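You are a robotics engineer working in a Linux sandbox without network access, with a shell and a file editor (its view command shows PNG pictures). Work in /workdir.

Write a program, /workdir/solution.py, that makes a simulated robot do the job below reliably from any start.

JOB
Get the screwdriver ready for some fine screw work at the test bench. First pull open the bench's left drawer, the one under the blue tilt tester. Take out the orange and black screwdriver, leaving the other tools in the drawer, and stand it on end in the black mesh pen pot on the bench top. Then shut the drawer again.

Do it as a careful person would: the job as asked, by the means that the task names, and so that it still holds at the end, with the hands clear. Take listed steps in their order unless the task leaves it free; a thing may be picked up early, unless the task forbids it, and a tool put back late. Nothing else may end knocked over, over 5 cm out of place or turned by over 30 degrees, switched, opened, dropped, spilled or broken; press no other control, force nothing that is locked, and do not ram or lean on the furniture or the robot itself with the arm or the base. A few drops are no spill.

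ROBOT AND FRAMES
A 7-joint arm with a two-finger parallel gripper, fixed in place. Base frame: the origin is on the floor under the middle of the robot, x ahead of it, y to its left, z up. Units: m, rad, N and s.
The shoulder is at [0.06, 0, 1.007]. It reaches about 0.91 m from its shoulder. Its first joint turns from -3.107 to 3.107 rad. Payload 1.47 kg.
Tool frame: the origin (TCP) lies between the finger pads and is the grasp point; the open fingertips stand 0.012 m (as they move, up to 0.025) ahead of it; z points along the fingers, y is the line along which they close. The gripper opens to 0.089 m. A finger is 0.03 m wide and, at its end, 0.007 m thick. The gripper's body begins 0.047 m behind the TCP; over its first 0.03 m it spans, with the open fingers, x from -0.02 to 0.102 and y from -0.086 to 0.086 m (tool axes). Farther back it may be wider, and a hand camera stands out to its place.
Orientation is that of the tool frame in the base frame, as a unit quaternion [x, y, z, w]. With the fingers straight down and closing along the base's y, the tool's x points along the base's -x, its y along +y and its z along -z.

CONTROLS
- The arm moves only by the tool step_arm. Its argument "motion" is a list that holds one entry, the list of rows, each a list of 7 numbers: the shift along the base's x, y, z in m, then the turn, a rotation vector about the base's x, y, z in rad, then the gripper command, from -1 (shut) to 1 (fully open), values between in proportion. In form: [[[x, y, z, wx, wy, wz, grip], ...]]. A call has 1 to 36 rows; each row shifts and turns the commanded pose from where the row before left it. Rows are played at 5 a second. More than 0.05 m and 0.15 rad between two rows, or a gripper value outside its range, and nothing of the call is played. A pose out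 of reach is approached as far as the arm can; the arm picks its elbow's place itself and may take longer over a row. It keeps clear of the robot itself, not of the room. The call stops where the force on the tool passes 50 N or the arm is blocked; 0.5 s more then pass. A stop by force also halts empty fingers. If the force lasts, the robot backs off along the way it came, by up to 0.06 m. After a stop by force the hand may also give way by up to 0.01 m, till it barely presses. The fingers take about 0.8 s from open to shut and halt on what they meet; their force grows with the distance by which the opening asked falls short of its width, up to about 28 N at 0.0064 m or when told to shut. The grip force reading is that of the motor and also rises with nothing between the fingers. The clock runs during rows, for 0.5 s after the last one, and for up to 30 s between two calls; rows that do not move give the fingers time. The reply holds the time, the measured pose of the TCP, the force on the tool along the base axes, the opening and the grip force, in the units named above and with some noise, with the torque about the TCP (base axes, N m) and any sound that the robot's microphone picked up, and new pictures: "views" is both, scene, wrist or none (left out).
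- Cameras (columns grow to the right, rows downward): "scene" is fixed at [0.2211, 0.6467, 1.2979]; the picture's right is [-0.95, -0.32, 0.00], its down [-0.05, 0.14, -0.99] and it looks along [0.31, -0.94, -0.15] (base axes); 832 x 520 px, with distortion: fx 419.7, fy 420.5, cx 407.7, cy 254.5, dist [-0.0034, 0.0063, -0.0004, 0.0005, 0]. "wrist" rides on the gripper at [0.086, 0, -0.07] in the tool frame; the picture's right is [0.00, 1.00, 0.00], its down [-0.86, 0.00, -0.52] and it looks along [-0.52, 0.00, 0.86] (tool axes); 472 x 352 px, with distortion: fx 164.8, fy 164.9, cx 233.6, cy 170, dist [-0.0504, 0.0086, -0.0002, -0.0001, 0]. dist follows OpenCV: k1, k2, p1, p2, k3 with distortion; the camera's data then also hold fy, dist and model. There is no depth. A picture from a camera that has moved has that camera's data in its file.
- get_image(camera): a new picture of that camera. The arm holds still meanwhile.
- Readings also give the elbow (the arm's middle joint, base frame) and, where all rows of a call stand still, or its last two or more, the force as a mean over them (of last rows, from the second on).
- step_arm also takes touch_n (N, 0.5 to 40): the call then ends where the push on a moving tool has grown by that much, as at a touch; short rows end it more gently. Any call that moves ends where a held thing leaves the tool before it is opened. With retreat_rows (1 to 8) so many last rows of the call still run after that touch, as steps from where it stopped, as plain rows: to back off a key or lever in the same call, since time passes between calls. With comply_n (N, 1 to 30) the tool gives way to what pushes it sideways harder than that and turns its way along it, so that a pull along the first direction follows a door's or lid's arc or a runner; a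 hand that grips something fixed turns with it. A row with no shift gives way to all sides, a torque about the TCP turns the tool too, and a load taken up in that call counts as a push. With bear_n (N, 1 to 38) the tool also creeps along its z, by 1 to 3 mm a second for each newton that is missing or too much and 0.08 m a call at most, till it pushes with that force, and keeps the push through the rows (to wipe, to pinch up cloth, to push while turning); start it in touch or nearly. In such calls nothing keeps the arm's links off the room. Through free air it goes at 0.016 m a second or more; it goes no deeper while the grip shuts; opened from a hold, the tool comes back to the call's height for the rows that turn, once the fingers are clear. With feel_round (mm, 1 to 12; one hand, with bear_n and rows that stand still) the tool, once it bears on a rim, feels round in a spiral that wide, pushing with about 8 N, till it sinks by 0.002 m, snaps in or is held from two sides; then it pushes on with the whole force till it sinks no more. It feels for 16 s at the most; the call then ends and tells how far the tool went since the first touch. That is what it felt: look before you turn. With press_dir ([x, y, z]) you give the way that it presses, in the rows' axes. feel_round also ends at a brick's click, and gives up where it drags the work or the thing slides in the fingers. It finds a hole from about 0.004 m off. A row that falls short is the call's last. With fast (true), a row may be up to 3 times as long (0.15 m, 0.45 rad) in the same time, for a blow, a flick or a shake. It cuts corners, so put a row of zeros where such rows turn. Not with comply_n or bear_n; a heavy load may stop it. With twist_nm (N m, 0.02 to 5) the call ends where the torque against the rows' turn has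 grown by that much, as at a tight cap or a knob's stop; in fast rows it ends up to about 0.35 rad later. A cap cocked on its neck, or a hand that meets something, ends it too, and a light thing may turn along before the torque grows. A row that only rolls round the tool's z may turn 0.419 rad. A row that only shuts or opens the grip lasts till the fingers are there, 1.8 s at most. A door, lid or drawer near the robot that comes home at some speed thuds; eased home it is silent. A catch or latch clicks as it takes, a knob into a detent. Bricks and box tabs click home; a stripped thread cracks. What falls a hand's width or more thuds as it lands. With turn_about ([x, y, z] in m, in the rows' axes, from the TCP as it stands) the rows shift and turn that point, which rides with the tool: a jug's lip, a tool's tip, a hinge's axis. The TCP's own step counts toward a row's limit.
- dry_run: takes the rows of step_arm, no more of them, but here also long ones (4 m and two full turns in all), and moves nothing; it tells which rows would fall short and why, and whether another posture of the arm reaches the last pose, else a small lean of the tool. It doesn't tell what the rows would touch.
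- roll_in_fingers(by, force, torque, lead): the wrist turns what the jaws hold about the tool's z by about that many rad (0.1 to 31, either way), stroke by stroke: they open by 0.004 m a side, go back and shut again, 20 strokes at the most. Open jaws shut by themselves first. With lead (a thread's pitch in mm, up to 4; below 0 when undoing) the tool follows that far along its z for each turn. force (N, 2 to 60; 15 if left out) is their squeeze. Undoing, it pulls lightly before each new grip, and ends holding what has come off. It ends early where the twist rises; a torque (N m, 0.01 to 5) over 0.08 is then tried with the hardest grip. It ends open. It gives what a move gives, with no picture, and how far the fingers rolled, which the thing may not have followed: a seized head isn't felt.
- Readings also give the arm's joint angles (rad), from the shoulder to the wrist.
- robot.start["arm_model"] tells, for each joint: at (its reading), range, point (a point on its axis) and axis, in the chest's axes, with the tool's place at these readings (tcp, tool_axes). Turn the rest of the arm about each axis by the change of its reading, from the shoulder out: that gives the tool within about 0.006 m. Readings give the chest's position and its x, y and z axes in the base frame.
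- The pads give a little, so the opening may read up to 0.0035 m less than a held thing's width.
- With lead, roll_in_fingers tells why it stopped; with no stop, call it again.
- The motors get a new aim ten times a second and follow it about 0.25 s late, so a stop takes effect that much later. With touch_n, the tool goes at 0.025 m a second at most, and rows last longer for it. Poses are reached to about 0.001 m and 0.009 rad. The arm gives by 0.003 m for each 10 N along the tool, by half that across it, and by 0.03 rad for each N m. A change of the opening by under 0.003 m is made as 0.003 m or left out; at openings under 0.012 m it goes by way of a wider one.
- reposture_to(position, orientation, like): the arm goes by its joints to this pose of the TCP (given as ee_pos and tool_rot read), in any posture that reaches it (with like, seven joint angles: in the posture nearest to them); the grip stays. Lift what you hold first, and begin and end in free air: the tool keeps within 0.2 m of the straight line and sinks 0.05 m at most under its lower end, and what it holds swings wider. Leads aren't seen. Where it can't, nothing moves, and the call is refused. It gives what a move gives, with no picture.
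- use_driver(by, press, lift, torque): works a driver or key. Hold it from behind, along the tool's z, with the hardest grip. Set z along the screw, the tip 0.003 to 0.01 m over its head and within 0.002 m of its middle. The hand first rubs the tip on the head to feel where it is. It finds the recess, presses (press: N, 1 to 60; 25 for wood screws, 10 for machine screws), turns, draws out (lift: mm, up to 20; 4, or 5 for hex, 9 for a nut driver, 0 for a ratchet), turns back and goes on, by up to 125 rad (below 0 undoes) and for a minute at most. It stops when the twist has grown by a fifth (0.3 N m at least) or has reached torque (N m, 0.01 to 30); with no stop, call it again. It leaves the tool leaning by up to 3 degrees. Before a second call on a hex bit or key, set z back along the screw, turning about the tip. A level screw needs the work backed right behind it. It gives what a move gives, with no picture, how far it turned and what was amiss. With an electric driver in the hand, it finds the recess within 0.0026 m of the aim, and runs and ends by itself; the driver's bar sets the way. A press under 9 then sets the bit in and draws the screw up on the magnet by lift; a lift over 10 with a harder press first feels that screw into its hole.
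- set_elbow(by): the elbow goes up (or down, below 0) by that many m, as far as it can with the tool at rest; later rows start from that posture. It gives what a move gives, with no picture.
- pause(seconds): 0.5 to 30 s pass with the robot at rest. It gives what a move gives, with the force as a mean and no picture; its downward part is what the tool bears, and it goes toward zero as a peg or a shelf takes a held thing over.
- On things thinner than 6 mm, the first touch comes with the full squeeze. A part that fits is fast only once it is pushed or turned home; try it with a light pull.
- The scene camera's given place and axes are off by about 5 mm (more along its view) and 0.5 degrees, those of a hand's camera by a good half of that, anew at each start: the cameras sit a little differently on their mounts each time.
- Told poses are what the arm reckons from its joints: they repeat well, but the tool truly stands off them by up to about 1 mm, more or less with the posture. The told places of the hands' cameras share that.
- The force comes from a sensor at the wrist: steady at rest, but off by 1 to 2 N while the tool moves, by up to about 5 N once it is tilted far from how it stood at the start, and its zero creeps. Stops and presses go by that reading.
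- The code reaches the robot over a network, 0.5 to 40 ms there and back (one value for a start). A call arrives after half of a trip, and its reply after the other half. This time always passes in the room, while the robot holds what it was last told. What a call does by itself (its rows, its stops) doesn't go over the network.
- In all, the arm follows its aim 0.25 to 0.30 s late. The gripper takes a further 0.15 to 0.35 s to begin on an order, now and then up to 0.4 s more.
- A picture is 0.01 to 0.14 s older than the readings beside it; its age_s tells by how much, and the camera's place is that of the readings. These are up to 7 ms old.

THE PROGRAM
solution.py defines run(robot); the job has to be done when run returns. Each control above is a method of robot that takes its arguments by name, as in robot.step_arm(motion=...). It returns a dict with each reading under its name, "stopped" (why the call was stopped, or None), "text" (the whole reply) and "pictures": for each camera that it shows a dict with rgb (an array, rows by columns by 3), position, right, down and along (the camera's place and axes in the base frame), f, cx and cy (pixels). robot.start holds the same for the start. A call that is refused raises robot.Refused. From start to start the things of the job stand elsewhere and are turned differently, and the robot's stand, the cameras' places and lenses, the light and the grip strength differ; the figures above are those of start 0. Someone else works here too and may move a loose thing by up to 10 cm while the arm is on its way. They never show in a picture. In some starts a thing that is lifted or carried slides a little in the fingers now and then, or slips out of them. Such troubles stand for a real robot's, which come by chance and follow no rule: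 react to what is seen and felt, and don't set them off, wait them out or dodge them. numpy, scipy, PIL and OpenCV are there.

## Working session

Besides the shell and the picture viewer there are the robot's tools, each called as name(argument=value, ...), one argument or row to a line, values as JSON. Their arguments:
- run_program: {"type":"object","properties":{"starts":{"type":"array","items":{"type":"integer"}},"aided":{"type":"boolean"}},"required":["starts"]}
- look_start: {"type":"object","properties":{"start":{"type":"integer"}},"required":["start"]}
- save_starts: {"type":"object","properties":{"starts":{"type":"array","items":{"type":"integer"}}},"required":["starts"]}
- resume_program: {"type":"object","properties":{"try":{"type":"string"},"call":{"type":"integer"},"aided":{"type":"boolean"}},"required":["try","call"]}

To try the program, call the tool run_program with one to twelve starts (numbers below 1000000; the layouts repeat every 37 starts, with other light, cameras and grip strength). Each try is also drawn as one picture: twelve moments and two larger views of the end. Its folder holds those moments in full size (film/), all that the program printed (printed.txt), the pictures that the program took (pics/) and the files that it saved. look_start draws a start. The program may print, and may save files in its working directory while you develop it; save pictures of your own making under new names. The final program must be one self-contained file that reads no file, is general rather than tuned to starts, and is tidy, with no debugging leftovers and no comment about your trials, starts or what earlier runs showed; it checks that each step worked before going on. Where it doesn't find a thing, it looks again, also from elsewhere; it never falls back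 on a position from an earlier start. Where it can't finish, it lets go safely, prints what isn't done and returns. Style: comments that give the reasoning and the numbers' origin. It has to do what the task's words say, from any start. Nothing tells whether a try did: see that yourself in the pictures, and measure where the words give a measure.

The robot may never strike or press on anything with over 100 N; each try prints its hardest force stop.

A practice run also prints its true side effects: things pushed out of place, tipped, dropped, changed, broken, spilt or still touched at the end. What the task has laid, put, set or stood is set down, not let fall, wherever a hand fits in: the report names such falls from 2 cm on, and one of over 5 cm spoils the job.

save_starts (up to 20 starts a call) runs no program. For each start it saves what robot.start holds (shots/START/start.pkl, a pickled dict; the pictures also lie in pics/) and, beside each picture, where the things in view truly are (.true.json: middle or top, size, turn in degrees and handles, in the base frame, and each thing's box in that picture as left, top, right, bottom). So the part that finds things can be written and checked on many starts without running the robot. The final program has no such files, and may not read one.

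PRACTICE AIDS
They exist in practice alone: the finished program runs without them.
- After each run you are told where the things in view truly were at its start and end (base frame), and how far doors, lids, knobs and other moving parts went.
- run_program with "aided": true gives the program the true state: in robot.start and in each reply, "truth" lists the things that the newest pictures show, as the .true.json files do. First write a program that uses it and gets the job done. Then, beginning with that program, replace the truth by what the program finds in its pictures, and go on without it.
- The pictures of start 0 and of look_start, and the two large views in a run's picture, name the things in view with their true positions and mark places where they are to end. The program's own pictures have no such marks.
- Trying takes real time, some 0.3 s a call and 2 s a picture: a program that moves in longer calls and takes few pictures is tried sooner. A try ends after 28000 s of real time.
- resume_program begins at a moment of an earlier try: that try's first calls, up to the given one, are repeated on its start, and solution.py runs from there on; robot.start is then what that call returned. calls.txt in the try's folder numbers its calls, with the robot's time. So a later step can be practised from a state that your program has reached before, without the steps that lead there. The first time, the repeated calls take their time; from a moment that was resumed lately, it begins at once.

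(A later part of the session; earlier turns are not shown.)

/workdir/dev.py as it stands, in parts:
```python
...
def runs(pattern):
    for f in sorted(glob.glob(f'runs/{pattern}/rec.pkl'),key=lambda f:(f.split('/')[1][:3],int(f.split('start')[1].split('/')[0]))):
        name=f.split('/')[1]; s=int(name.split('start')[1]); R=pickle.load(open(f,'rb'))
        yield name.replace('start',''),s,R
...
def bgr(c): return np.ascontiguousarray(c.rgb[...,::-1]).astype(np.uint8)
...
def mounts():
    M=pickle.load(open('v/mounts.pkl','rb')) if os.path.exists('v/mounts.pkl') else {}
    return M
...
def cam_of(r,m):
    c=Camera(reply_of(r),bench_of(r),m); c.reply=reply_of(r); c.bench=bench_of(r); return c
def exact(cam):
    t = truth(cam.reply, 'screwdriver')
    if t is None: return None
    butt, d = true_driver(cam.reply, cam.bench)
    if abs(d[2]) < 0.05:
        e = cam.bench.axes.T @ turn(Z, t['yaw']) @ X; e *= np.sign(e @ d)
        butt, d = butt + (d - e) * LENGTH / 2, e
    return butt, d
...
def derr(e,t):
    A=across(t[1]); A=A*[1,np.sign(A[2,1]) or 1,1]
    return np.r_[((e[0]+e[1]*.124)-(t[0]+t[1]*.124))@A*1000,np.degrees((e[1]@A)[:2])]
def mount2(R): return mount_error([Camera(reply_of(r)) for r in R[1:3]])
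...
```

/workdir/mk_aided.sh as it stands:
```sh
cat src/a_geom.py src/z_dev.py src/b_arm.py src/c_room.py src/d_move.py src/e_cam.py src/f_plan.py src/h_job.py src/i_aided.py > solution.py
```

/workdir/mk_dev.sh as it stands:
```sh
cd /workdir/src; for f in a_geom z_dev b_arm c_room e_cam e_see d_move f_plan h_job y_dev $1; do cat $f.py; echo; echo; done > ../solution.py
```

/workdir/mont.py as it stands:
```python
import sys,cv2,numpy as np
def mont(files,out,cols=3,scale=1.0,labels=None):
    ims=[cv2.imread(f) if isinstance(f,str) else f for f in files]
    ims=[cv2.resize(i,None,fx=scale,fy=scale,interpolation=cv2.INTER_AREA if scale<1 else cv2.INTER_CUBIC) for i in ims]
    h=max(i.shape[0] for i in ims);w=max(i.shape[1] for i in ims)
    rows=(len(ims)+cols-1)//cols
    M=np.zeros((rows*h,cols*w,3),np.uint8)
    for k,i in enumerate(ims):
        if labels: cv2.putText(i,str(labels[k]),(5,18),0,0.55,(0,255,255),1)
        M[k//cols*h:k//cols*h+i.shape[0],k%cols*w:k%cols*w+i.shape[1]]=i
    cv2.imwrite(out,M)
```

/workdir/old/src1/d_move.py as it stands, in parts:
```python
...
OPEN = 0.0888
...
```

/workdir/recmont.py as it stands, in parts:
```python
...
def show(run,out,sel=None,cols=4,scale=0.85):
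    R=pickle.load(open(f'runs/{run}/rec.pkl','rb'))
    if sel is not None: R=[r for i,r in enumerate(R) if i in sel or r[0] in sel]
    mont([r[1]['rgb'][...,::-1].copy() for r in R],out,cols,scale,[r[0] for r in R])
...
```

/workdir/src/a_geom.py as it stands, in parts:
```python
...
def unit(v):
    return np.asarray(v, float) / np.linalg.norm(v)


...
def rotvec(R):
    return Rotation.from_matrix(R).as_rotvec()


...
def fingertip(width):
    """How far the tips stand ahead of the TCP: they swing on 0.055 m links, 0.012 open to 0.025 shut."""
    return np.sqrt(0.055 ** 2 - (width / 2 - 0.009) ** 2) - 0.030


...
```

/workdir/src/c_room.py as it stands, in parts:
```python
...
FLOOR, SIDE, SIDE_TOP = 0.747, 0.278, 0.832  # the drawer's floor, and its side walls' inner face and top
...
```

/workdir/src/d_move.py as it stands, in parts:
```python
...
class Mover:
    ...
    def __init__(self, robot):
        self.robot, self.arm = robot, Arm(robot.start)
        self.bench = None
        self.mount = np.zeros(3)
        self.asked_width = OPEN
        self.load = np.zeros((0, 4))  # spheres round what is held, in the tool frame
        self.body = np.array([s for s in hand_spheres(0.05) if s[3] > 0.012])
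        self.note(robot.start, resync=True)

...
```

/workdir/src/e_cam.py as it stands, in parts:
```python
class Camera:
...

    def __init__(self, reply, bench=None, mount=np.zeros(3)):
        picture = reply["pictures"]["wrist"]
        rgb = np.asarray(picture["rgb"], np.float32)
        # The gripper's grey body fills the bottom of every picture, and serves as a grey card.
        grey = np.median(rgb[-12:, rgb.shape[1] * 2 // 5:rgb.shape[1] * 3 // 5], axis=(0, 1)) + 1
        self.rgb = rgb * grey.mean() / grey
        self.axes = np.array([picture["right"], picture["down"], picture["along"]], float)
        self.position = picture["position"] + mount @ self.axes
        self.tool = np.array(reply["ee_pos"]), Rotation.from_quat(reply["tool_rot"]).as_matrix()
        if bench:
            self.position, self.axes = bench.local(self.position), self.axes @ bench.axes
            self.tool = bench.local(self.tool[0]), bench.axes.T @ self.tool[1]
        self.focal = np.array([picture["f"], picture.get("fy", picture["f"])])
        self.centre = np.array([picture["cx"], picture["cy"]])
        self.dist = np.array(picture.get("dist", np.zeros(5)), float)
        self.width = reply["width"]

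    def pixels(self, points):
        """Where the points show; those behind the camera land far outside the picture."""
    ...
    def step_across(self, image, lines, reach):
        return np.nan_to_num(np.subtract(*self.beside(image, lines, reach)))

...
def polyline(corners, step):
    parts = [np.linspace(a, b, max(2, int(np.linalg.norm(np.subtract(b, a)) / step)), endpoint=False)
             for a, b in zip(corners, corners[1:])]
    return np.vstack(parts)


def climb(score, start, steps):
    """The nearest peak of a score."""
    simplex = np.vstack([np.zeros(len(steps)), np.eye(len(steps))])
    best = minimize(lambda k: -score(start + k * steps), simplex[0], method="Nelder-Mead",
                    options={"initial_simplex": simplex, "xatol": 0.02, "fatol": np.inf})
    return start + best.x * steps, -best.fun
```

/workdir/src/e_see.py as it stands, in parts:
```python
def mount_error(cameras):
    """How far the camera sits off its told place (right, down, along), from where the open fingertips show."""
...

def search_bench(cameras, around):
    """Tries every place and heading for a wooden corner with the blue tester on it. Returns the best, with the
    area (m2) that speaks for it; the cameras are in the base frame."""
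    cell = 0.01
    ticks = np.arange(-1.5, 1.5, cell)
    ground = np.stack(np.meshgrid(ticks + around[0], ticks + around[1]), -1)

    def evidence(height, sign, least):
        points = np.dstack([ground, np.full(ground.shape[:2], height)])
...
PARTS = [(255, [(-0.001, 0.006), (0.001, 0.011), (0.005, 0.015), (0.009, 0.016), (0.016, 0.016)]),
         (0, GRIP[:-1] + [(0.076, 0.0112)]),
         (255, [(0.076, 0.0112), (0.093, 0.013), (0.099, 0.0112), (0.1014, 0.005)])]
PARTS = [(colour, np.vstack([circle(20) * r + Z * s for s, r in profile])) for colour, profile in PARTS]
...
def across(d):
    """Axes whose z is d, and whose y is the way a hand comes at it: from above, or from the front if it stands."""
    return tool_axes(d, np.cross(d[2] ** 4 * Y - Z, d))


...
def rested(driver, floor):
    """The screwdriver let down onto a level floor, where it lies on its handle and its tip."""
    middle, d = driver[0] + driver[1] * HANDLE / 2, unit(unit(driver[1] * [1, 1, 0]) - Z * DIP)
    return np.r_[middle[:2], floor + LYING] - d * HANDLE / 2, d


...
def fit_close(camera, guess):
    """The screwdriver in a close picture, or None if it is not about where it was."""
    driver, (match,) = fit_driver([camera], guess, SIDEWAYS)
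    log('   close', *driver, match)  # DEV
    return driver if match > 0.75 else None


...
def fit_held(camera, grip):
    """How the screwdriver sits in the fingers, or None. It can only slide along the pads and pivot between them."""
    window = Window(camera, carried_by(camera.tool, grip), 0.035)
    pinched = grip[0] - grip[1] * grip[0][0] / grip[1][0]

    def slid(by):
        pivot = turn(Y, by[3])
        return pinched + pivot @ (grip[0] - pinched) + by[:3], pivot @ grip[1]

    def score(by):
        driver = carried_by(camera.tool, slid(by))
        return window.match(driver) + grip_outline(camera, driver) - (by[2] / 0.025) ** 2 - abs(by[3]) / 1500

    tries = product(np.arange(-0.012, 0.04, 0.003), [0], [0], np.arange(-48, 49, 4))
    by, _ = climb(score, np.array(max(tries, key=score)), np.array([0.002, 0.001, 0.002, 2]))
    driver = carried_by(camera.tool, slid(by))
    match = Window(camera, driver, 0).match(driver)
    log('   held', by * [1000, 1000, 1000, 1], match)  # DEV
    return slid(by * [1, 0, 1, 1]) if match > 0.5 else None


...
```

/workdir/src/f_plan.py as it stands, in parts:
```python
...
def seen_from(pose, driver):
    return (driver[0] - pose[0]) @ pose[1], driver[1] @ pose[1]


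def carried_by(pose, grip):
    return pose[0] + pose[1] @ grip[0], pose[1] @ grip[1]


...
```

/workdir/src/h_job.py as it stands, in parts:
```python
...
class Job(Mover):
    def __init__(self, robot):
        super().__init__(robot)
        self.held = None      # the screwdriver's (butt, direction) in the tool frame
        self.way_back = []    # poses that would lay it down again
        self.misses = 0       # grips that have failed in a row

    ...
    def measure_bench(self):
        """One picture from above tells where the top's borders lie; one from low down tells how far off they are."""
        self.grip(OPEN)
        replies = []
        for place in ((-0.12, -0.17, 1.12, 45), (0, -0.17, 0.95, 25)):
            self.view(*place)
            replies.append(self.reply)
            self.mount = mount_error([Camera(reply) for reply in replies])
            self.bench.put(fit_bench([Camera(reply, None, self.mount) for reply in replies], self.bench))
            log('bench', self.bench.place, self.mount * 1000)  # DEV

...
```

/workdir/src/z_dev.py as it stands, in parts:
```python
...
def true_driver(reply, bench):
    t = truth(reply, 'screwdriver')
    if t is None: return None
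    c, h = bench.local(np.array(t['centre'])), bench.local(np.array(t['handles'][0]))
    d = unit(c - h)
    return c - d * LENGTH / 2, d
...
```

```bash
cd /workdir && cat > t32.py <<'E'
from dev import *
for name,s,R in runs('020_start*'):
    A=[];B=[];ax=[]
    for r in R:
        P,T=r[5]; pic=r[1]
        B.append((np.array(pic['position'])-P)@T); A.append(np.hstack([np.eye(3),T.T]))
        ax.append(rotvec(np.array([pic['right'],pic['down'],pic['along']])@T))
    B=np.array(B)*1000; x,*_=np.linalg.lstsq(np.vstack(A),B.ravel(),rcond=None)
    print(name,len(R),'mean',B.mean(0),'sd',B.std(0),'fit',x,'res',(B-np.array(A)@x).std(0),'rot sd',np.degrees(np.std(ax,0)))
    if s==34:
        for r,b in list(zip(R,B))[:14]: print('   ',r[0],b,r[1].get('age_s'))
E
python t32.py
```

```text
020_5 54 mean [ 85.754   0.219 -69.953] sd [1.05  0.397 0.544] fit [ 86.288  -0.036 -69.903  -0.232   1.189  -0.593] res [0.154 0.192 0.163] rot sd [0.066 0.075 0.045]
020_32 63 mean [ 86.185   0.678 -69.183] sd [0.488 0.378 0.23 ] fit [ 86.224   0.038 -69.96   -0.756  -0.718  -0.54 ] res [0.135 0.182 0.136] rot sd [0.077 0.084 0.048]
020_33 43 mean [ 86.179  -0.292 -69.963] sd [0.685 0.726 0.376] fit [ 86.306   0.002 -69.988   0.839   0.458  -0.512] res [0.139 0.157 0.147] rot sd [0.057 0.047 0.044]
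020_34 94 mean [ 86.128  -0.449 -69.288] sd [0.376 1.125 0.221] fit [ 86.284   0.017 -70.016   1.225  -0.368  -0.719] res [0.145 0.154 0.165] rot sd [0.061 0.051 0.043]
    find_bench [ 86.293  -0.994 -69.118] 0.019
    measure_bench [ 86.145  -1.35  -69.252] 0.039
    measure_bench [ 85.911  -1.004 -69.46 ] 0.019
    find_pot [ 85.393  -1.401 -69.395] 0.044
    find_pot [ 85.503  -1.319 -69.502] 0.044
    find_screwdriver [ 86.332  -0.979 -69.147] 0.044
    find_screwdriver [ 86.323  -1.17  -69.091] 0.02
    find_screwdriver [ 86.268  -1.286 -69.248] 0.032
    approach [ 87.423   0.247 -69.11 ] 0.037
    approach [ 87.354   0.455 -69.314] 0.039
    look_in_hand/pick [ 87.431   0.074 -69.245] 0.033
    find_pot [ 85.895  -1.222 -69.613] 0.032
    find_pot [ 86.2    -1.32  -69.096] 0.032
    find_screwdriver [ 86.469  -1.126 -69.229] 0.043
020_35 48 mean [ 86.018  -0.408 -69.739] sd [0.601 0.697 0.322] fit [ 86.262  -0.009 -69.912   0.872   0.387  -0.457] res [0.157 0.155 0.178] rot sd [0.062 0.048 0.051]
020_36 39 mean [ 85.714  -0.367 -69.64 ] sd [0.355 0.873 0.21 ] fit [ 86.218  -0.006 -69.905   1.022   0.225  -0.481] res [0.118 0.17  0.136] rot sd [0.064 0.079 0.051]
```

```bash
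cd /workdir && python - <<'E'
p='src/e_cam.py'
s=open(p).read()
s=s.replace("def __init__(self, reply, bench=None, mount=np.zeros(3)):","def __init__(self, reply, bench=None, mount=None):")
s=s.replace('''        self.position = picture["position"] + mount @ self.axes
        self.tool = np.array(reply["ee_pos"]), Rotation.from_quat(reply["tool_rot"]).as_matrix()
''','''        self.tool = np.array(reply["ee_pos"]), Rotation.from_quat(reply["tool_rot"]).as_matrix()
        self.position = np.array(picture["position"]) if mount is None else self.tool[0] + self.tool[1] @ mount
''')
open(p,'w').write(s)
p='src/e_see.py'
s=open(p).read()
old=s[:s.index("def search_bench")]
new='''def find_mount(cameras):
    """The camera's place in the tool frame, from where the open fingertips show. The told one is some mm off."""
    x, y, tip = 0.0145, OPEN / 2, fingertip(OPEN)
    right = polyline([(x, y + 0.008, tip - 0.011), (x, y + 0.008, tip), (x, y, tip), (-x, y, tip), (-x, y, -0.01)], 0.0015)
    outlines = np.array([right, (right * [1, -1, 1])[::-1]])

    def contrast(mounts, reach=1.5):
        steps = [-c.step_across(c.light, c.position + (outlines - mounts[..., None, None, :]) @ c.tool[1].T, reach)
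                 for c in cameras]
        return np.clip(steps, -0.3, 0.9).mean((0, -1, -2))

    told = np.mean([(c.position - c.tool[0]) @ c.tool[1] for c in cameras], 0)
    tries = told + np.array(list(product(np.linspace(-0.012, 0.012, 17), repeat=3)))
    mount, found = climb(contrast, tries[contrast(tries, 2).argmax()], np.full(3, 0.001))
    return mount if found > 0.3 else told


'''
s=s.replace(old,new)
s=s.replace('''    by, _ = climb(score, np.array(max(tries, key=score)), np.array([0.002, 0.001, 0.002, 2]))
''','''    by, _ = max((climb(score, np.array(start), np.array([0.002, 0.001, 0.002, 2]))
                 for start in (np.zeros(4), max(tries, key=score))), key=lambda peak: peak[1])
''')
open(p,'w').write(s)
p='src/d_move.py'
s=open(p).read()
s=s.replace("self.mount = np.zeros(3)","self.mount = None             # the hand camera's place in the tool frame, once measured")
open(p,'w').write(s)
p='src/h_job.py'
s=open(p).read()
s=s.replace("mount_error(","find_mount(")
open(p,'w').write(s)
s=open('dev.py').read().replace("mount_error(","find_mount(")
open('dev.py','w').write(s)
E
cat > t33.py <<'E'
from dev import *
import dev
LG=[]; dev.log=lambda *a:LG.append(a)
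H=[];C=[]
for name,s,R in list(runs('020_*'))+list(runs('016_*')):
    m=mount2(R); h=[];cl=[]
    for i,r in enumerate(R):
        if r[0].startswith('look_in_hand') and r[6]>0.004:
            c=cam_of(r,m); t=seen_from(c.tool,true_driver(c.reply,c.bench))
            if t[1][2]<-0.3: continue
            g=(np.array([.123,0,.017]),-X) if t[1][2]<0.03 else (np.array([.123,0,.002]),unit([-.993,0,.122]))
            e=fit_held(c,g); h.append([*LG[-1][1],LG[-1][2],(e[0][0]-t[0][0])*1000])
        if r[0]=='approach':
            c=cam_of(r,m); t=exact(c)
            if t is None or abs(t[1][2])>.05: continue
            e=fit_close(c,rested(t,FLOOR))
            if e: cl.append(derr(e,t))
    print(name,m*1000,'held',len(h),np.mean(h,0),np.abs(h).max(0)[:4],np.min(h,0)[4]); print('     close',len(cl),np.mean(cl,0),np.std(cl,0))
E
python t33.py
```

```text
020_5 [ 87.746   0.066 -70.765] held 6 [-1.934  0.463 -0.308  1.012  0.933 -0.794] [2.149 0.914 0.877 1.335] 0.8764885197455776
     close 10 [-0.112 -5.119  0.544 -0.102 -3.203] [1.427 0.013 0.239 1.036 0.   ]
020_32 [ 89.964  -1.121 -70.06 ] held 8 [ 0.679 -0.259  0.192 -2.451  0.929 -0.58 ] [1.885 0.878 0.911 6.912] 0.8857051869133363
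     close 8 [ 0.533 -5.119  0.56  -0.3   -3.203] [1.022 0.021 0.371 0.748 0.   ]
020_33 [ 86.67    4.966 -66.127] held 5 [-1.641  0.717 -1.284 -1.154  0.87  -0.684] [2.247 0.963 2.55  2.175] 0.716135256763001
     close 2 [ 0.508 -5.179  1.629  0.164 -3.203] [0.235 0.002 0.04  0.061 0.   ]
020_34 [ 91.789   2.171 -73.658] held 7 [ 0.684  0.849 -0.187 -0.056  0.959 -0.425] [6.762 1.131 0.609 0.89 ] 0.9468601926984164
     close 24 [-0.281 -5.132  0.788  0.265 -3.203] [0.874 0.027 0.486 0.682 0.   ]
020_35 [ 89.232  -2.027 -73.76 ] held 5 [-0.65  -0.091  0.003 -0.859  0.949  0.523] [1.24  0.339 0.251 6.815] 0.9093927632421656
     close 10 [-0.707 -5.114  0.47  -0.933 -3.203] [0.544 0.019 0.348 0.669 0.001]
020_36 [ 88.112  -0.622 -69.377] held 6 [-0.514  0.698  0.375 -0.158  0.927 -0.544] [1.264 0.968 1.006 1.239] 0.8985355469695157
     close 8 [ 0.937 -5.067 -0.369  0.753 -3.203] [0.277 0.019 0.34  0.209 0.   ]
016_29 [ 86.139   1.07  -68.315] held 3 [ 2.251  0.202 -0.491 -0.407  0.964  0.1  ] [2.896 0.231 1.275 0.851] 0.9447558913228346
     close 0 nan nan
016_30 [ 85.106   1.918 -74.794] held 3 [ 0.372  0.278 -0.467  0.178  0.953 -1.002] [1.046 0.313 0.591 0.531] 0.9264213472411743
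     close 0 nan nan
016_31 [ 84.218  -0.104 -66.997] held 3 [-1.185  0.516  0.387  0.507  0.956 -1.861] [1.52  0.538 0.741 0.6  ] 0.9350199544972749
     close 0 nan nan
numpy/_core/fromnumeric.py:3860: RuntimeWarning: Mean of empty slice.
  return _methods._mean(a, axis=axis, dtype=dtype,
numpy/_core/_methods.py:144: RuntimeWarning: invalid value encountered in scalar divide
  ret = ret.dtype.type(ret / rcount)
numpy/_core/_methods.py:222: RuntimeWarning: Degrees of freedom <= 0 for slice
  ret = _var(a, axis=axis, dtype=dtype, out=out, ddof=ddof,
numpy/_core/_methods.py:180: RuntimeWarning: invalid value encountered in divide
  arrmean = um.true_divide(arrmean, div, out=arrmean,
numpy/_core/_methods.py:214: RuntimeWarning: invalid value encountered in scalar divide
  ret = ret.dtype.type(ret / rcount)
```

```bash
cd /workdir && cat > t34.py <<'E'
from dev import *
import dev
LG=[]; dev.log=lambda *a:LG.append(a)
ims=[]
for name,s,R in list(runs('020_start3[235]')):
    m=mount2(R)
    for i,r in enumerate(R):
        if r[0].startswith('look_in_hand') and r[6]>0.004:
            c=cam_of(r,m); t=seen_from(c.tool,true_driver(c.reply,c.bench))
            if t[1][2]<-0.3: continue
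            g=(np.array([.123,0,.017]),-X) if t[1][2]<0.03 else (np.array([.123,0,.002]),unit([-.993,0,.122]))
            e=fit_held(c,g)
            if abs(LG[-1][1][3])>4 or LG[-1][2]<.8:
                print(name,i,r[0],LG[-1],t,e)
                im=cv2.resize(bgr(c),None,fx=1.5,fy=1.5)
                for gg,col in ((g,(0,255,0)),(e,(255,0,255))):
                    d=carried_by(c.tool,gg)
                    for colour,pts in PARTS:
                        px=c.pixels(d[0]+pts@across(d[1]).T)*1.5+.25
                        cv2.polylines(im,[cv2.convexHull(px.astype(np.int32))],True,col,1)
                ims.append(im[:400,150:550])
cv2.imwrite('v/m.png',np.hstack(ims[:4]))
E
python t34.py
```

```text
020_32 56 look_in_hand/pick ('   held', array([-0.495,  0.258, -0.449, -6.774]), np.float64(0.9650427332792584)) (array([0.124, 0.   , 0.013]), array([-0.998,  0.002,  0.068])) (array([0.123, 0.   , 0.016]), array([-1.   ,  0.   ,  0.004]))
020_32 57 look_in_hand/sight_pot ('   held', array([-0.462,  0.058,  0.118, -6.912]), np.float64(0.8934782970346569)) (array([0.124, 0.001, 0.014]), array([-0.998, -0.005,  0.059])) (array([0.123, 0.   , 0.017]), array([-1.   ,  0.   ,  0.002]))
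020_32 58 look_in_hand/put_in_pot ('   held', array([ 1.672, -0.319,  0.466, -6.699]), np.float64(0.9235253463878662)) (array([0.127, 0.   , 0.015]), array([-0.999,  0.001,  0.053])) (array([0.126, 0.   , 0.017]), array([-1.   ,  0.   ,  0.005]))
020_33 37 look_in_hand/sight_pot ('   held', array([-1.995,  0.739, -1.821, -1.991]), np.float64(0.716135256763001)) (array([ 0.122,  0.004, -0.   ]), array([-0.99 , -0.084,  0.117])) (array([0.121, 0.   , 0.004]), array([-0.996,  0.   ,  0.087]))
020_35 15 look_in_hand/pick ('   held', array([-0.938,  0.259,  0.167, -6.815]), np.float64(0.9612870736995796)) (array([ 0.122, -0.   ,  0.013]), array([-0.997, -0.004,  0.081])) (array([0.123, 0.   , 0.017]), array([-1.   ,  0.   ,  0.003]))
```

View /workdir/v/m.png

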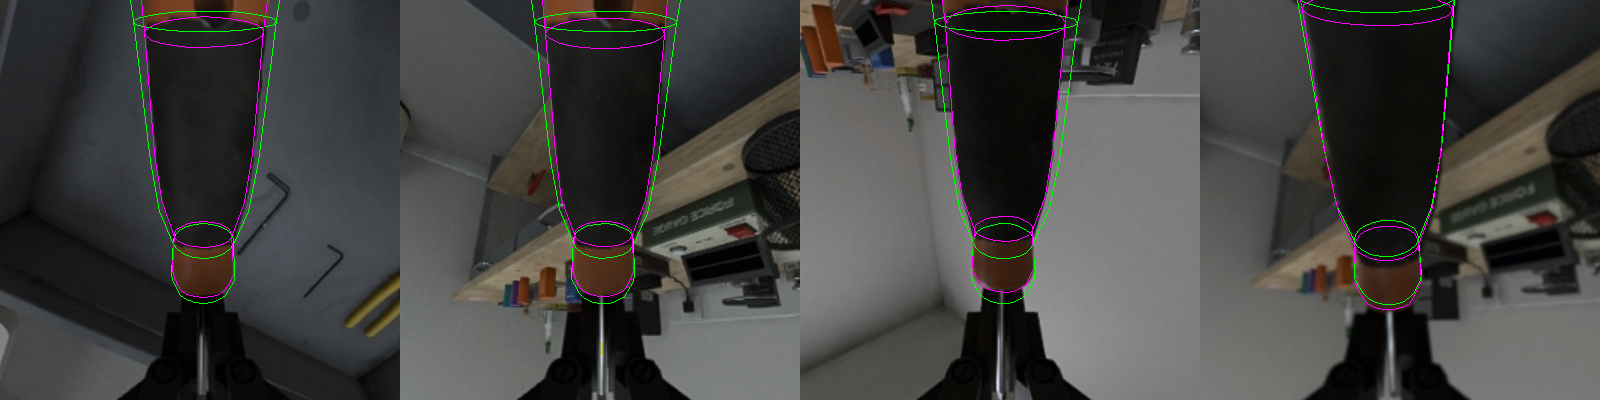

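```bash
cd /workdir && cp -r src old/src_ctx4 && cat > mk_final.py <<'E'
parts=[('a_geom',None),('b_arm','The arm'),('c_room','The bench'),('e_cam','Pictures'),('e_see','Finding things'),
       ('d_move','Moving'),('f_plan','Planning grips and paths'),('h_job','The job')]
out=[open('src/0_doc.py').read()]
for n,title in parts:
    body=''.join(l for l in open(f'src/{n}.py') if '# DEV' not in l).strip('\n')+'\n'
    out.append((f'\n\n# ---- {title} '.ljust(122,'-')+'\n\n' if title else '')+body)
open('solution.py','w').write(''.join(out))
E
cat > src/0_doc.py <<'E'
"""Opens the test bench's left drawer, stands the screwdriver in the pen pot, and shuts the drawer.

Everything is found with the hand camera: the bench by its wooden top and the blue tilt tester, the pot by its dark
base and rim, the screwdriver by the two orange ends of its handle. Only the things' own shapes are known beforehand.

The screwdriver goes into the pot handle down, as its weight is in the handle. It is held by the shaft, just past
the handle, so the fingers stay over the rim while the butt is set on the pot's floor. If it slips out on the way,
it is looked for afresh, laid where it can be gripped well if need be, and taken again.

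Units are m, N and s; angles are in degrees, except the joints'. A pose is a (position, orientation matrix) pair.
"""
E
python mk_final.py && python -m pyflakes solution.py; awk 'length>120{print FILENAME": "FNR": "length}' solution.py; wc solution.py; grep -n "log(\|sys\.\|record" solution.py
```

```text
solution.py: 374: 123
solution.py: 859: 126
solution.py: 1062: 123
 1335  8273 66795 solution.py
315:        return np.log(self.rgb.mean(2) + 10)
python3.13: No module named pyflakes
```

```bash
cd /workdir && sh mk_dev.sh
```

```text
(no output)
```

run_program(
  starts=[38,39,40,41,42,43,44,45,46,47,48,49],
  aided=true,
)

```text
start 38: the program ran to its end; ended at 259 s after 121 calls; force stops 0; side effects: none; picture: runs/021_start38/film.png
truly, at the start (base frame, m): left test bench drawer middle [0.185, -0.849, 0.778], slid to 0.0 (shut 0.0, open 0.415); pen pot middle [0.03, -0.685, 0.949], turned -90.0 degrees
truly, at the end (base frame, m): left test bench drawer middle [0.185, -0.849, 0.778], slid to 0.0 (shut 0.0, open 0.415); cross screwdriver middle [0.031, -0.678, 1.005], turned 111.0 degrees; pen pot middle [0.03, -0.685, 0.949], turned -90.0 degrees; return key middle [0.365, -0.756, 0.943], slid to -0.0 (shut 0.0, open 0.005); gauge power switch middle [-0.05, -0.756, 0.95], turned to -7.0 degrees (shut -7.0, open 7.0); start key middle [0.425, -0.756, 0.943], slid to -0.0 (shut 0.0, open 0.005); tilt plate middle [0.283, -0.87, 0.978], turned to -0.0 degrees (shut 0.0, open 45.0); tilt tester power switch middle [0.485, -0.756, 0.945], turned to -7.0 degrees (shut -7.0, open 7.0); zero key middle [-0.145, -0.756, 0.948], slid to -0.0 (shut 0.0, open 0.005)
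truly, parts that move: left test bench drawer slides from 0 (shut) to 415 (open) mm: 0 at the start, 0 to 415 on the way, 0 at the end; return key slides from 0 (shut) to 5 (open) mm: -0 at the start, -0 to -0 on the way, -0 at the end; start key slides from 0 (shut) to 5 (open) mm: -0 at the start, -0 to -0 on the way, -0 at the end; tilt tester power switch turns from -7 (shut) to 7 (open) degrees: -7 at the start, -7 to -7 on the way, -7 at the end; tilt plate turns from 0 (shut) to 45 (open) degrees: -0 at the start, -0 to -0 on the way, -0 at the end; gauge power switch turns from -7 (shut) to 7 (open) degrees: -7 at the start, -7 to -7 on the way, -7 at the end; zero key slides from 0 (shut) to 5 (open) mm: -0 at the start, -0 to -0 on the way, -0 at the end; gauge pad slides from 0 (shut) to 20 (open) mm: -0 at the start, -0 to -0 on the way, -0 at the end

start 39: the program ran to its end; ended at 218 s after 97 calls; force stops 0; side effects: none; picture: runs/021_start39/film.png
truly, at the start (base frame, m): left test bench drawer middle [0.135, -0.899, 0.778], slid to 0.0 (shut 0.0, open 0.415); pen pot middle [-0.02, -0.735, 0.949], turned -90.0 degrees
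truly, at the end (base frame, m): left test bench drawer middle [0.135, -0.899, 0.778], slid to 0.0001 (shut 0.0, open 0.415); cross screwdriver middle [-0.021, -0.727, 1.005], turned 113.0 degrees; pen pot middle [-0.02, -0.735, 0.949], turned -90.0 degrees; return key middle [0.315, -0.806, 0.943], slid to -0.0 (shut 0.0, open 0.005); start key middle [0.375, -0.806, 0.943], slid to -0.0 (shut 0.0, open 0.005); gauge power switch middle [-0.1, -0.806, 0.95], turned to -7.0 degrees (shut -7.0, open 7.0); tilt plate middle [0.233, -0.92, 0.978], turned to -0.0 degrees (shut 0.0, open 45.0); tilt tester power switch middle [0.435, -0.806, 0.945], turned to -7.0 degrees (shut -7.0, open 7.0); zero key middle [-0.195, -0.806, 0.948], slid to -0.0 (shut 0.0, open 0.005)
truly, parts that move: left test bench drawer slides from 0 (shut) to 415 (open) mm: 0 at the start, 0 to 415 on the way, 0.1 at the end; return key slides from 0 (shut) to 5 (open) mm: -0 at the start, -0 to -0 on the way, -0 at the end; start key slides from 0 (shut) to 5 (open) mm: -0 at the start, -0 to -0 on the way, -0 at the end; tilt tester power switch turns from -7 (shut) to 7 (open) degrees: -7 at the start, -7 to -7 on the way, -7 at the end; tilt plate turns from 0 (shut) to 45 (open) degrees: -0 at the start, -0 to -0 on the way, -0 at the end; gauge power switch turns from -7 (shut) to 7 (open) degrees: -7 at the start, -7 to -7 on the way, -7 at the end; zero key slides from 0 (shut) to 5 (open) mm: -0 at the start, -0 to -0 on the way, -0 at the end; gauge pad slides from 0 (shut) to 20 (open) mm: -0 at the start, -0 to -0 on the way, -0 at the end

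start 40: the program ran to its end; ended at 356 s after 168 calls; force stops 0; side effects: none; picture: runs/021_start40/film.png
truly, at the start (base frame, m): left test bench drawer middle [0.185, -0.849, 0.778], slid to 0.0 (shut 0.0, open 0.415); pen pot middle [0.03, -0.685, 0.949], turned -90.0 degrees
truly, at the end (base frame, m): left test bench drawer middle [0.185, -0.849, 0.778], slid to 0.0 (shut 0.0, open 0.415); cross screwdriver middle [0.029, -0.679, 1.005], turned 156.0 degrees; pen pot middle [0.03, -0.685, 0.949], turned -90.0 degrees; return key middle [0.365, -0.756, 0.943], slid to -0.0 (shut 0.0, open 0.005); start key middle [0.425, -0.756, 0.943], slid to -0.0 (shut 0.0, open 0.005); gauge power switch middle [-0.05, -0.756, 0.95], turned to -7.0 degrees (shut -7.0, open 7.0); tilt plate middle [0.283, -0.87, 0.978], turned to -0.0 degrees (shut 0.0, open 45.0); tilt tester power switch middle [0.485, -0.756, 0.945], turned to -7.0 degrees (shut -7.0, open 7.0); zero key middle [-0.145, -0.756, 0.948], slid to -0.0 (shut 0.0, open 0.005)
truly, parts that move: left test bench drawer slides from 0 (shut) to 415 (open) mm: 0 at the start, 0 to 415 on the way, 0 at the end; return key slides from 0 (shut) to 5 (open) mm: -0 at the start, -0 to -0 on the way, -0 at the end; start key slides from 0 (shut) to 5 (open) mm: -0 at the start, -0 to -0 on the way, -0 at the end; tilt tester power switch turns from -7 (shut) to 7 (open) degrees: -7 at the start, -7 to -7 on the way, -7 at the end; tilt plate turns from 0 (shut) to 45 (open) degrees: -0 at the start, -0 to -0 on the way, -0 at the end; gauge power switch turns from -7 (shut) to 7 (open) degrees: -7 at the start, -7 to -7 on the way, -7 at the end; zero key slides from 0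 (shut) to 5 (open) mm: -0 at the start, -0 to -0 on the way, -0 at the end; gauge pad slides from 0 (shut) to 20 (open) mm: -0 at the start, -0 to -0 on the way, -0 at the end

start 41: the program ran to its end; ended at 274 s after 126 calls; force stops 0; side effects: none; picture: runs/021_start41/film.png
truly, at the start (base frame, m): left test bench drawer middle [0.235, -0.849, 0.778], slid to 0.0 (shut 0.0, open 0.415); pen pot middle [0.08, -0.685, 0.949], turned -90.0 degrees
truly, at the end (base frame, m): left test bench drawer middle [0.235, -0.849, 0.778], slid to 0.0001 (shut 0.0, open 0.415); cross screwdriver middle [0.077, -0.68, 1.005], turned 141.0 degrees; pen pot middle [0.08, -0.685, 0.949], turned -90.0 degrees; return key middle [0.415, -0.756, 0.943], slid to -0.0 (shut 0.0, open 0.005); start key middle [0.475, -0.756, 0.943], slid to -0.0 (shut 0.0, open 0.005); gauge power switch middle [0.0, -0.756, 0.95], turned to -7.0 degrees (shut -7.0, open 7.0); tilt plate middle [0.333, -0.87, 0.978], turned to -0.0 degrees (shut 0.0, open 45.0); tilt tester power switch middle [0.535, -0.756, 0.945], turned to -7.0 degrees (shut -7.0, open 7.0); zero key middle [-0.095, -0.756, 0.948], slid to -0.0 (shut 0.0, open 0.005)
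truly, parts that move: left test bench drawer slides from 0 (shut) to 415 (open) mm: 0 at the start, 0 to 415 on the way, 0.1 at the end; return key slides from 0 (shut) to 5 (open) mm: -0 at the start, -0 to -0 on the way, -0 at the end; start key slides from 0 (shut) to 5 (open) mm: -0 at the start, -0 to -0 on the way, -0 at the end; tilt tester power switch turns from -7 (shut) to 7 (open) degrees: -7 at the start, -7 to -7 on the way, -7 at the end; tilt plate turns from 0 (shut) to 45 (open) degrees: -0 at the start, -0 to -0 on the way, -0 at the end; gauge power switch turns from -7 (shut) to 7 (open) degrees: -7 at the start, -7 to -7 on the way, -7 at the end; zero key slides from 0 (shut) to 5 (open) mm: -0 at the start, -0 to -0 on the way, -0 at the end; gauge pad slides from 0 (shut) to 20 (open) mm: -0 at the start, -0 to -0 on the way, -0 at the end

start 42: the program ran to its end; ended at 210 s after 99 calls; force stops 0; side effects: none; picture: runs/021_start42/film.png
truly, at the start (base frame, m): left test bench drawer middle [0.185, -0.899, 0.778], slid to 0.0 (shut 0.0, open 0.415); pen pot middle [0.03, -0.735, 0.949], turned -90.0 degrees
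truly, at the end (base frame, m): left test bench drawer middle [0.185, -0.899, 0.778], slid to 0.0 (shut 0.0, open 0.415); cross screwdriver middle [0.027, -0.734, 1.005], turned 114.0 degrees; pen pot middle [0.03, -0.735, 0.949], turned -90.0 degrees; return key middle [0.365, -0.806, 0.943], slid to -0.0 (shut 0.0, open 0.005); gauge power switch middle [-0.05, -0.806, 0.95], turned to -7.0 degrees (shut -7.0, open 7.0); start key middle [0.425, -0.806, 0.943], slid to -0.0 (shut 0.0, open 0.005); tilt plate middle [0.283, -0.92, 0.978], turned to -0.0 degrees (shut 0.0, open 45.0); tilt tester power switch middle [0.485, -0.806, 0.945], turned to -7.0 degrees (shut -7.0, open 7.0); zero key middle [-0.145, -0.806, 0.948], slid to -0.0 (shut 0.0, open 0.005)
truly, parts that move: left test bench drawer slides from 0 (shut) to 415 (open) mm: 0 at the start, 0 to 415 on the way, 0 at the end; return key slides from 0 (shut) to 5 (open) mm: -0 at the start, -0 to -0 on the way, -0 at the end; start key slides from 0 (shut) to 5 (open) mm: -0 at the start, -0 to -0 on the way, -0 at the end; tilt tester power switch turns from -7 (shut) to 7 (open) degrees: -7 at the start, -7 to -7 on the way, -7 at the end; tilt plate turns from 0 (shut) to 45 (open) degrees: -0 at the start, -0 to -0 on the way, -0 at the end; gauge power switch turns from -7 (shut) to 7 (open) degrees: -7 at the start, -7 to -7 on the way, -7 at the end; zero key slides from 0 (shut) to 5 (open) mm: -0 at the start, -0 to -0 on the way, -0 at the end; gauge pad slides from 0 (shut) to 20 (open) mm: -0 at the start, -0 to -0 on the way, -0 at the end

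start 43: the program ran to its end; ended at 283 s after 138 calls; force stops 0; side effects: none; picture: runs/021_start43/film.png
truly, at the start (base frame, m): left test bench drawer middle [0.185, -0.849, 0.778], slid to 0.0 (shut 0.0, open 0.415); pen pot middle [0.03, -0.685, 0.949], turned -90.0 degrees
truly, at the end (base frame, m): left test bench drawer middle [0.185, -0.849, 0.778], slid to -0.0 (shut 0.0, open 0.415); cross screwdriver middle [0.028, -0.678, 1.005], turned 112.0 degrees; pen pot middle [0.03, -0.685, 0.949], turned -90.0 degrees; return key middle [0.365, -0.756, 0.943], slid to -0.0 (shut 0.0, open 0.005); start key middle [0.425, -0.756, 0.943], slid to -0.0 (shut 0.0, open 0.005); gauge power switch middle [-0.05, -0.756, 0.95], turned to -7.0 degrees (shut -7.0, open 7.0); tilt plate middle [0.283, -0.87, 0.978], turned to -0.0 degrees (shut 0.0, open 45.0); tilt tester power switch middle [0.485, -0.756, 0.945], turned to -7.0 degrees (shut -7.0, open 7.0); zero key middle [-0.145, -0.756, 0.948], slid to -0.0 (shut 0.0, open 0.005)
truly, parts that move: left test bench drawer slides from 0 (shut) to 415 (open) mm: 0 at the start, 0 to 415 on the way, -0 at the end; return key slides from 0 (shut) to 5 (open) mm: -0 at the start, -0 to -0 on the way, -0 at the end; start key slides from 0 (shut) to 5 (open) mm: -0 at the start, -0 to -0 on the way, -0 at the end; tilt tester power switch turns from -7 (shut) to 7 (open) degrees: -7 at the start, -7 to -7 on the way, -7 at the end; tilt plate turns from 0 (shut) to 45 (open) degrees: -0 at the start, -0 to -0 on the way, -0 at the end; gauge power switch turns from -7 (shut) to 7 (open) degrees: -7 at the start, -7 to -7 on the way, -7 at the end; zero key slides from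 0 (shut) to 5 (open) mm: -0 at the start, -0 to -0 on the way, -0 at the end; gauge pad slides from 0 (shut) to 20 (open) mm: -0 at the start, -0 to -0 on the way, -0 at the end

start 44: the program ran to its end; ended at 240 s after 114 calls; force stops 0; side effects: none; picture: runs/021_start44/film.png
truly, at the start (base frame, m): left test bench drawer middle [0.661, -0.54, 0.778], slid to 0.0 (shut 0.0, open 0.415); pen pot middle [0.435, -0.534, 0.949], turned -45.0 degrees; gauge power switch middle [0.429, -0.641, 0.95], turned to -7.0 degrees (shut -7.0, open 7.0); zero key middle [0.362, -0.708, 0.948], slid to -0.0 (shut 0.0, open 0.005)
truly, at the end (base frame, m): left test bench drawer middle [0.661, -0.54, 0.778], slid to 0.0 (shut 0.0, open 0.415); cross screwdriver middle [0.432, -0.532, 1.005], turned 156.0 degrees; pen pot middle [0.435, -0.534, 0.949], turned -45.0 degrees; return key middle [0.722, -0.347, 0.943], slid to -0.0 (shut 0.0, open 0.005); gauge power switch middle [0.429, -0.641, 0.95], turned to -7.0 degrees (shut -7.0, open 7.0); start key middle [0.765, -0.304, 0.943], slid to -0.0 (shut 0.0, open 0.005); tilt plate middle [0.745, -0.485, 0.978], turned to -0.0 degrees (shut 0.0, open 45.0); tilt tester power switch middle [0.807, -0.262, 0.945], turned to -7.0 degrees (shut -7.0, open 7.0); zero key middle [0.362, -0.708, 0.948], slid to -0.0 (shut 0.0, open 0.005)
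truly, parts that move: left test bench drawer slides from 0 (shut) to 415 (open) mm: 0 at the start, 0 to 415 on the way, 0 at the end; gauge power switch turns from -7 (shut) to 7 (open) degrees: -7 at the start, -7 to -7 on the way, -7 at the end; zero key slides from 0 (shut) to 5 (open) mm: -0 at the start, -0 to -0 on the way, -0 at the end; return key slides from 0 (shut) to 5 (open) mm: -0 at the start, -0 to -0 on the way, -0 at the end; start key slides from 0 (shut) to 5 (open) mm: -0 at the start, -0 to -0 on the way, -0 at the end; tilt tester power switch turns from -7 (shut) to 7 (open) degrees: -7 at the start, -7 to -7 on the way, -7 at the end; tilt plate turns from 0 (shut) to 45 (open) degrees: -0 at the start, -0 to -0 on the way, -0 at the end; gauge pad slides from 0 (shut) to 20 (open) mm: -0 at the start, -0 to -0 on the way, -0 at the end

start 45: the program ran to its end; ended at 210 s after 98 calls; force stops 0; side effects: none; picture: runs/021_start45/film.png
truly, at the start (base frame, m): left test bench drawer middle [0.235, -0.799, 0.778], slid to 0.0 (shut 0.0, open 0.415); pen pot middle [0.084, -0.644, 0.949], turned -92.0 degrees; zero key middle [-0.095, -0.706, 0.948], slid to -0.0 (shut 0.0, open 0.005); gauge power switch middle [0.0, -0.706, 0.95], turned to -7.0 degrees (shut -7.0, open 7.0)
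truly, at the end (base frame, m): left test bench drawer middle [0.235, -0.799, 0.778], slid to 0.0 (shut 0.0, open 0.415); cross screwdriver middle [0.086, -0.64, 1.005], turned 69.0 degrees; pen pot middle [0.084, -0.644, 0.949], turned -92.0 degrees; return key middle [0.415, -0.706, 0.943], slid to -0.0 (shut 0.0, open 0.005); gauge power switch middle [0.0, -0.706, 0.95], turned to -7.0 degrees (shut -7.0, open 7.0); start key middle [0.475, -0.706, 0.943], slid to -0.0 (shut 0.0, open 0.005); tilt plate middle [0.333, -0.82, 0.978], turned to -0.0 degrees (shut 0.0, open 45.0); tilt tester power switch middle [0.535, -0.706, 0.945], turned to -7.0 degrees (shut -7.0, open 7.0); zero key middle [-0.095, -0.706, 0.948], slid to -0.0 (shut 0.0, open 0.005)
truly, parts that move: left test bench drawer slides from 0 (shut) to 415 (open) mm: 0 at the start, 0 to 415 on the way, 0 at the end; zero key slides from 0 (shut) to 5 (open) mm: -0 at the start, -0 to -0 on the way, -0 at the end; gauge power switch turns from -7 (shut) to 7 (open) degrees: -7 at the start, -7 to -7 on the way, -7 at the end; return key slides from 0 (shut) to 5 (open) mm: -0 at the start, -0 to -0 on the way, -0 at the end; start key slides from 0 (shut) to 5 (open) mm: -0 at the start, -0 to -0 on the way, -0 at the end; tilt tester power switch turns from -7 (shut) to 7 (open) degrees: -7 at the start, -7 to -7 on the way, -7 at the end; tilt plate turns from 0 (shut) to 45 (open) degrees: -0 at the start, -0 to -0 on the way, -0 at the end; gauge pad slides from 0 (shut) to 20 (open) mm: -0 at the start, -0 to -0 on the way, -0 at the end

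start 46: the program ran to its end; ended at 254 s after 119 calls; force stops 0; side effects: none; picture: runs/021_start46/film.png
truly, at the start (base frame, m): left test bench drawer middle [0.661, -0.469, 0.778], slid to 0.0 (shut 0.0, open 0.415); pen pot middle [0.435, -0.463, 0.949], turned -45.0 degrees
truly, at the end (base frame, m): left test bench drawer middle [0.661, -0.469, 0.778], slid to 0.0001 (shut 0.0, open 0.415); cross screwdriver middle [0.43, -0.461, 1.005], turned 155.0 degrees; pen pot middle [0.435, -0.463, 0.949], turned -45.0 degrees; return key middle [0.722, -0.276, 0.943], slid to -0.0 (shut 0.0, open 0.005); gauge power switch middle [0.429, -0.57, 0.95], turned to -7.0 degrees (shut -7.0, open 7.0); start key middle [0.764, -0.234, 0.943], slid to -0.0 (shut 0.0, open 0.005); tilt plate middle [0.745, -0.415, 0.978], turned to -0.0 degrees (shut 0.0, open 45.0); tilt tester power switch middle [0.807, -0.191, 0.945], turned to -7.0 degrees (shut -7.0, open 7.0); zero key middle [0.362, -0.637, 0.948], slid to -0.0 (shut 0.0, open 0.005)
truly, parts that move: left test bench drawer slides from 0 (shut) to 415 (open) mm: 0 at the start, 0 to 415 on the way, 0.1 at the end; return key slides from 0 (shut) to 5 (open) mm: -0 at the start, -0 to -0 on the way, -0 at the end; start key slides from 0 (shut) to 5 (open) mm: -0 at the start, -0 to -0 on the way, -0 at the end; tilt tester power switch turns from -7 (shut) to 7 (open) degrees: -7 at the start, -7 to -7 on the way, -7 at the end; tilt plate turns from 0 (shut) to 45 (open) degrees: -0 at the start, -0 to -0 on the way, -0 at the end; gauge power switch turns from -7 (shut) to 7 (open) degrees: -7 at the start, -7 to -7 on the way, -7 at the end; zero key slides from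 0 (shut) to 5 (open) mm: -0 at the start, -0 to -0 on the way, -0 at the end; gauge pad slides from 0 (shut) to 20 (open) mm: -0 at the start, -0 to -0 on the way, -0 at the end

start 47: the program ran to its end; ended at 203 s after 94 calls; force stops 0; side effects: none; picture: runs/021_start47/film.png
truly, at the start (base frame, m): left test bench drawer middle [0.185, -0.849, 0.778], slid to 0.0 (shut 0.0, open 0.415); pen pot middle [0.03, -0.685, 0.949], turned -90.0 degrees
truly, at the end (base frame, m): left test bench drawer middle [0.185, -0.849, 0.778], slid to 0.0 (shut 0.0, open 0.415); cross screwdriver middle [0.029, -0.683, 1.005], turned 66.0 degrees; pen pot middle [0.03, -0.685, 0.949], turned -90.0 degrees; return key middle [0.365, -0.756, 0.943], slid to -0.0 (shut 0.0, open 0.005); gauge power switch middle [-0.05, -0.756, 0.95], turned to -7.0 degrees (shut -7.0, open 7.0); start key middle [0.425, -0.756, 0.943], slid to -0.0 (shut 0.0, open 0.005); tilt plate middle [0.283, -0.87, 0.978], turned to -0.0 degrees (shut 0.0, open 45.0); tilt tester power switch middle [0.485, -0.756, 0.945], turned to -7.0 degrees (shut -7.0, open 7.0); zero key middle [-0.145, -0.756, 0.948], slid to -0.0 (shut 0.0, open 0.005)
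truly, parts that move: left test bench drawer slides from 0 (shut) to 415 (open) mm: 0 at the start, 0 to 415 on the way, 0 at the end; return key slides from 0 (shut) to 5 (open) mm: -0 at the start, -0 to -0 on the way, -0 at the end; start key slides from 0 (shut) to 5 (open) mm: -0 at the start, -0 to -0 on the way, -0 at the end; tilt tester power switch turns from -7 (shut) to 7 (open) degrees: -7 at the start, -7 to -7 on the way, -7 at the end; tilt plate turns from 0 (shut) to 45 (open) degrees: -0 at the start, -0 to -0 on the way, -0 at the end; gauge power switch turns from -7 (shut) to 7 (open) degrees: -7 at the start, -7 to -7 on the way, -7 at the end; zero key slides from 0 (shut) to 5 (open) mm: -0 at the start, -0 to -0 on the way, -0 at the end; gauge pad slides from 0 (shut) to 20 (open) mm: -0 at the start, -0 to -0 on the way, -0 at the end

start 48: the program ran to its end; ended at 214 s after 99 calls; force stops 0; side effects: none; picture: runs/021_start48/film.png
truly, at the start (base frame, m): left test bench drawer middle [0.235, -0.799, 0.778], slid to 0.0 (shut 0.0, open 0.415); pen pot middle [0.08, -0.635, 0.949], turned -90.0 degrees
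truly, at the end (base frame, m): left test bench drawer middle [0.235, -0.799, 0.778], slid to -0.0 (shut 0.0, open 0.415); cross screwdriver middle [0.077, -0.633, 1.005], turned 143.0 degrees; pen pot middle [0.08, -0.635, 0.949], turned -90.0 degrees; return key middle [0.415, -0.706, 0.943], slid to -0.0 (shut 0.0, open 0.005); gauge power switch middle [0.0, -0.706, 0.95], turned to -7.0 degrees (shut -7.0, open 7.0); start key middle [0.475, -0.706, 0.943], slid to -0.0 (shut 0.0, open 0.005); tilt plate middle [0.333, -0.82, 0.978], turned to -0.0 degrees (shut 0.0, open 45.0); tilt tester power switch middle [0.535, -0.706, 0.945], turned to -7.0 degrees (shut -7.0, open 7.0); zero key middle [-0.095, -0.706, 0.948], slid to -0.0 (shut 0.0, open 0.005)
truly, parts that move: left test bench drawer slides from 0 (shut) to 415 (open) mm: 0 at the start, 0 to 415 on the way, -0 at the end; return key slides from 0 (shut) to 5 (open) mm: -0 at the start, -0 to -0 on the way, -0 at the end; start key slides from 0 (shut) to 5 (open) mm: -0 at the start, -0 to -0 on the way, -0 at the end; tilt tester power switch turns from -7 (shut) to 7 (open) degrees: -7 at the start, -7 to -7 on the way, -7 at the end; tilt plate turns from 0 (shut) to 45 (open) degrees: -0 at the start, -0 to -0 on the way, -0 at the end; gauge power switch turns from -7 (shut) to 7 (open) degrees: -7 at the start, -7 to -7 on the way, -7 at the end; zero key slides from 0 (shut) to 5 (open) mm: -0 at the start, -0 to -0 on the way, -0 at the end; gauge pad slides from 0 (shut) to 20 (open) mm: -0 at the start, -0 to -0 on the way, -0 at the end

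start 49: the program ran to its end; ended at 1209 s after 613 calls; force stops 0; side effects: none; picture: runs/021_start49/film.png
truly, at the start (base frame, m): left test bench drawer middle [0.235, -0.899, 0.778], slid to 0.0 (shut 0.0, open 0.415); pen pot middle [0.08, -0.735, 0.949], turned -90.0 degrees
truly, at the end (base frame, m): left test bench drawer middle [0.235, -0.899, 0.778], slid to -0.0 (shut 0.0, open 0.415); pen pot middle [0.08, -0.735, 0.949], turned -90.0 degrees; return key middle [0.415, -0.806, 0.943], slid to -0.0 (shut 0.0, open 0.005); gauge power switch middle [0.0, -0.806, 0.95], turned to -7.0 degrees (shut -7.0, open 7.0); start key middle [0.475, -0.806, 0.943], slid to -0.0 (shut 0.0, open 0.005); tilt plate middle [0.333, -0.92, 0.978], turned to -0.0 degrees (shut 0.0, open 45.0); tilt tester power switch middle [0.535, -0.806, 0.945], turned to -7.0 degrees (shut -7.0, open 7.0); zero key middle [-0.095, -0.806, 0.948], slid to -0.0 (shut 0.0, open 0.005)
truly, parts that move: left test bench drawer slides from 0 (shut) to 415 (open) mm: 0 at the start, 0 to 415 on the way, -0 at the end; return key slides from 0 (shut) to 5 (open) mm: -0 at the start, -0 to -0 on the way, -0 at the end; start key slides from 0 (shut) to 5 (open) mm: -0 at the start, -0 to -0 on the way, -0 at the end; tilt tester power switch turns from -7 (shut) to 7 (open) degrees: -7 at the start, -7 to -7 on the way, -7 at the end; tilt plate turns from 0 (shut) to 45 (open) degrees: -0 at the start, -0 to -0 on the way, -0 at the end; gauge power switch turns from -7 (shut) to 7 (open) degrees: -7 at the start, -7 to -7 on the way, -7 at the end; zero key slides from 0 (shut) to 5 (open) mm: -0 at the start, -0 to -0 on the way, -0 at the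 end; gauge pad slides from 0 (shut) to 20 (open) mm: -0 at the start, -0 to -0 on the way, -0 at the end
Not done: the screwdriver does not stand in the pen pot: the screwdriver is not where it was.
```

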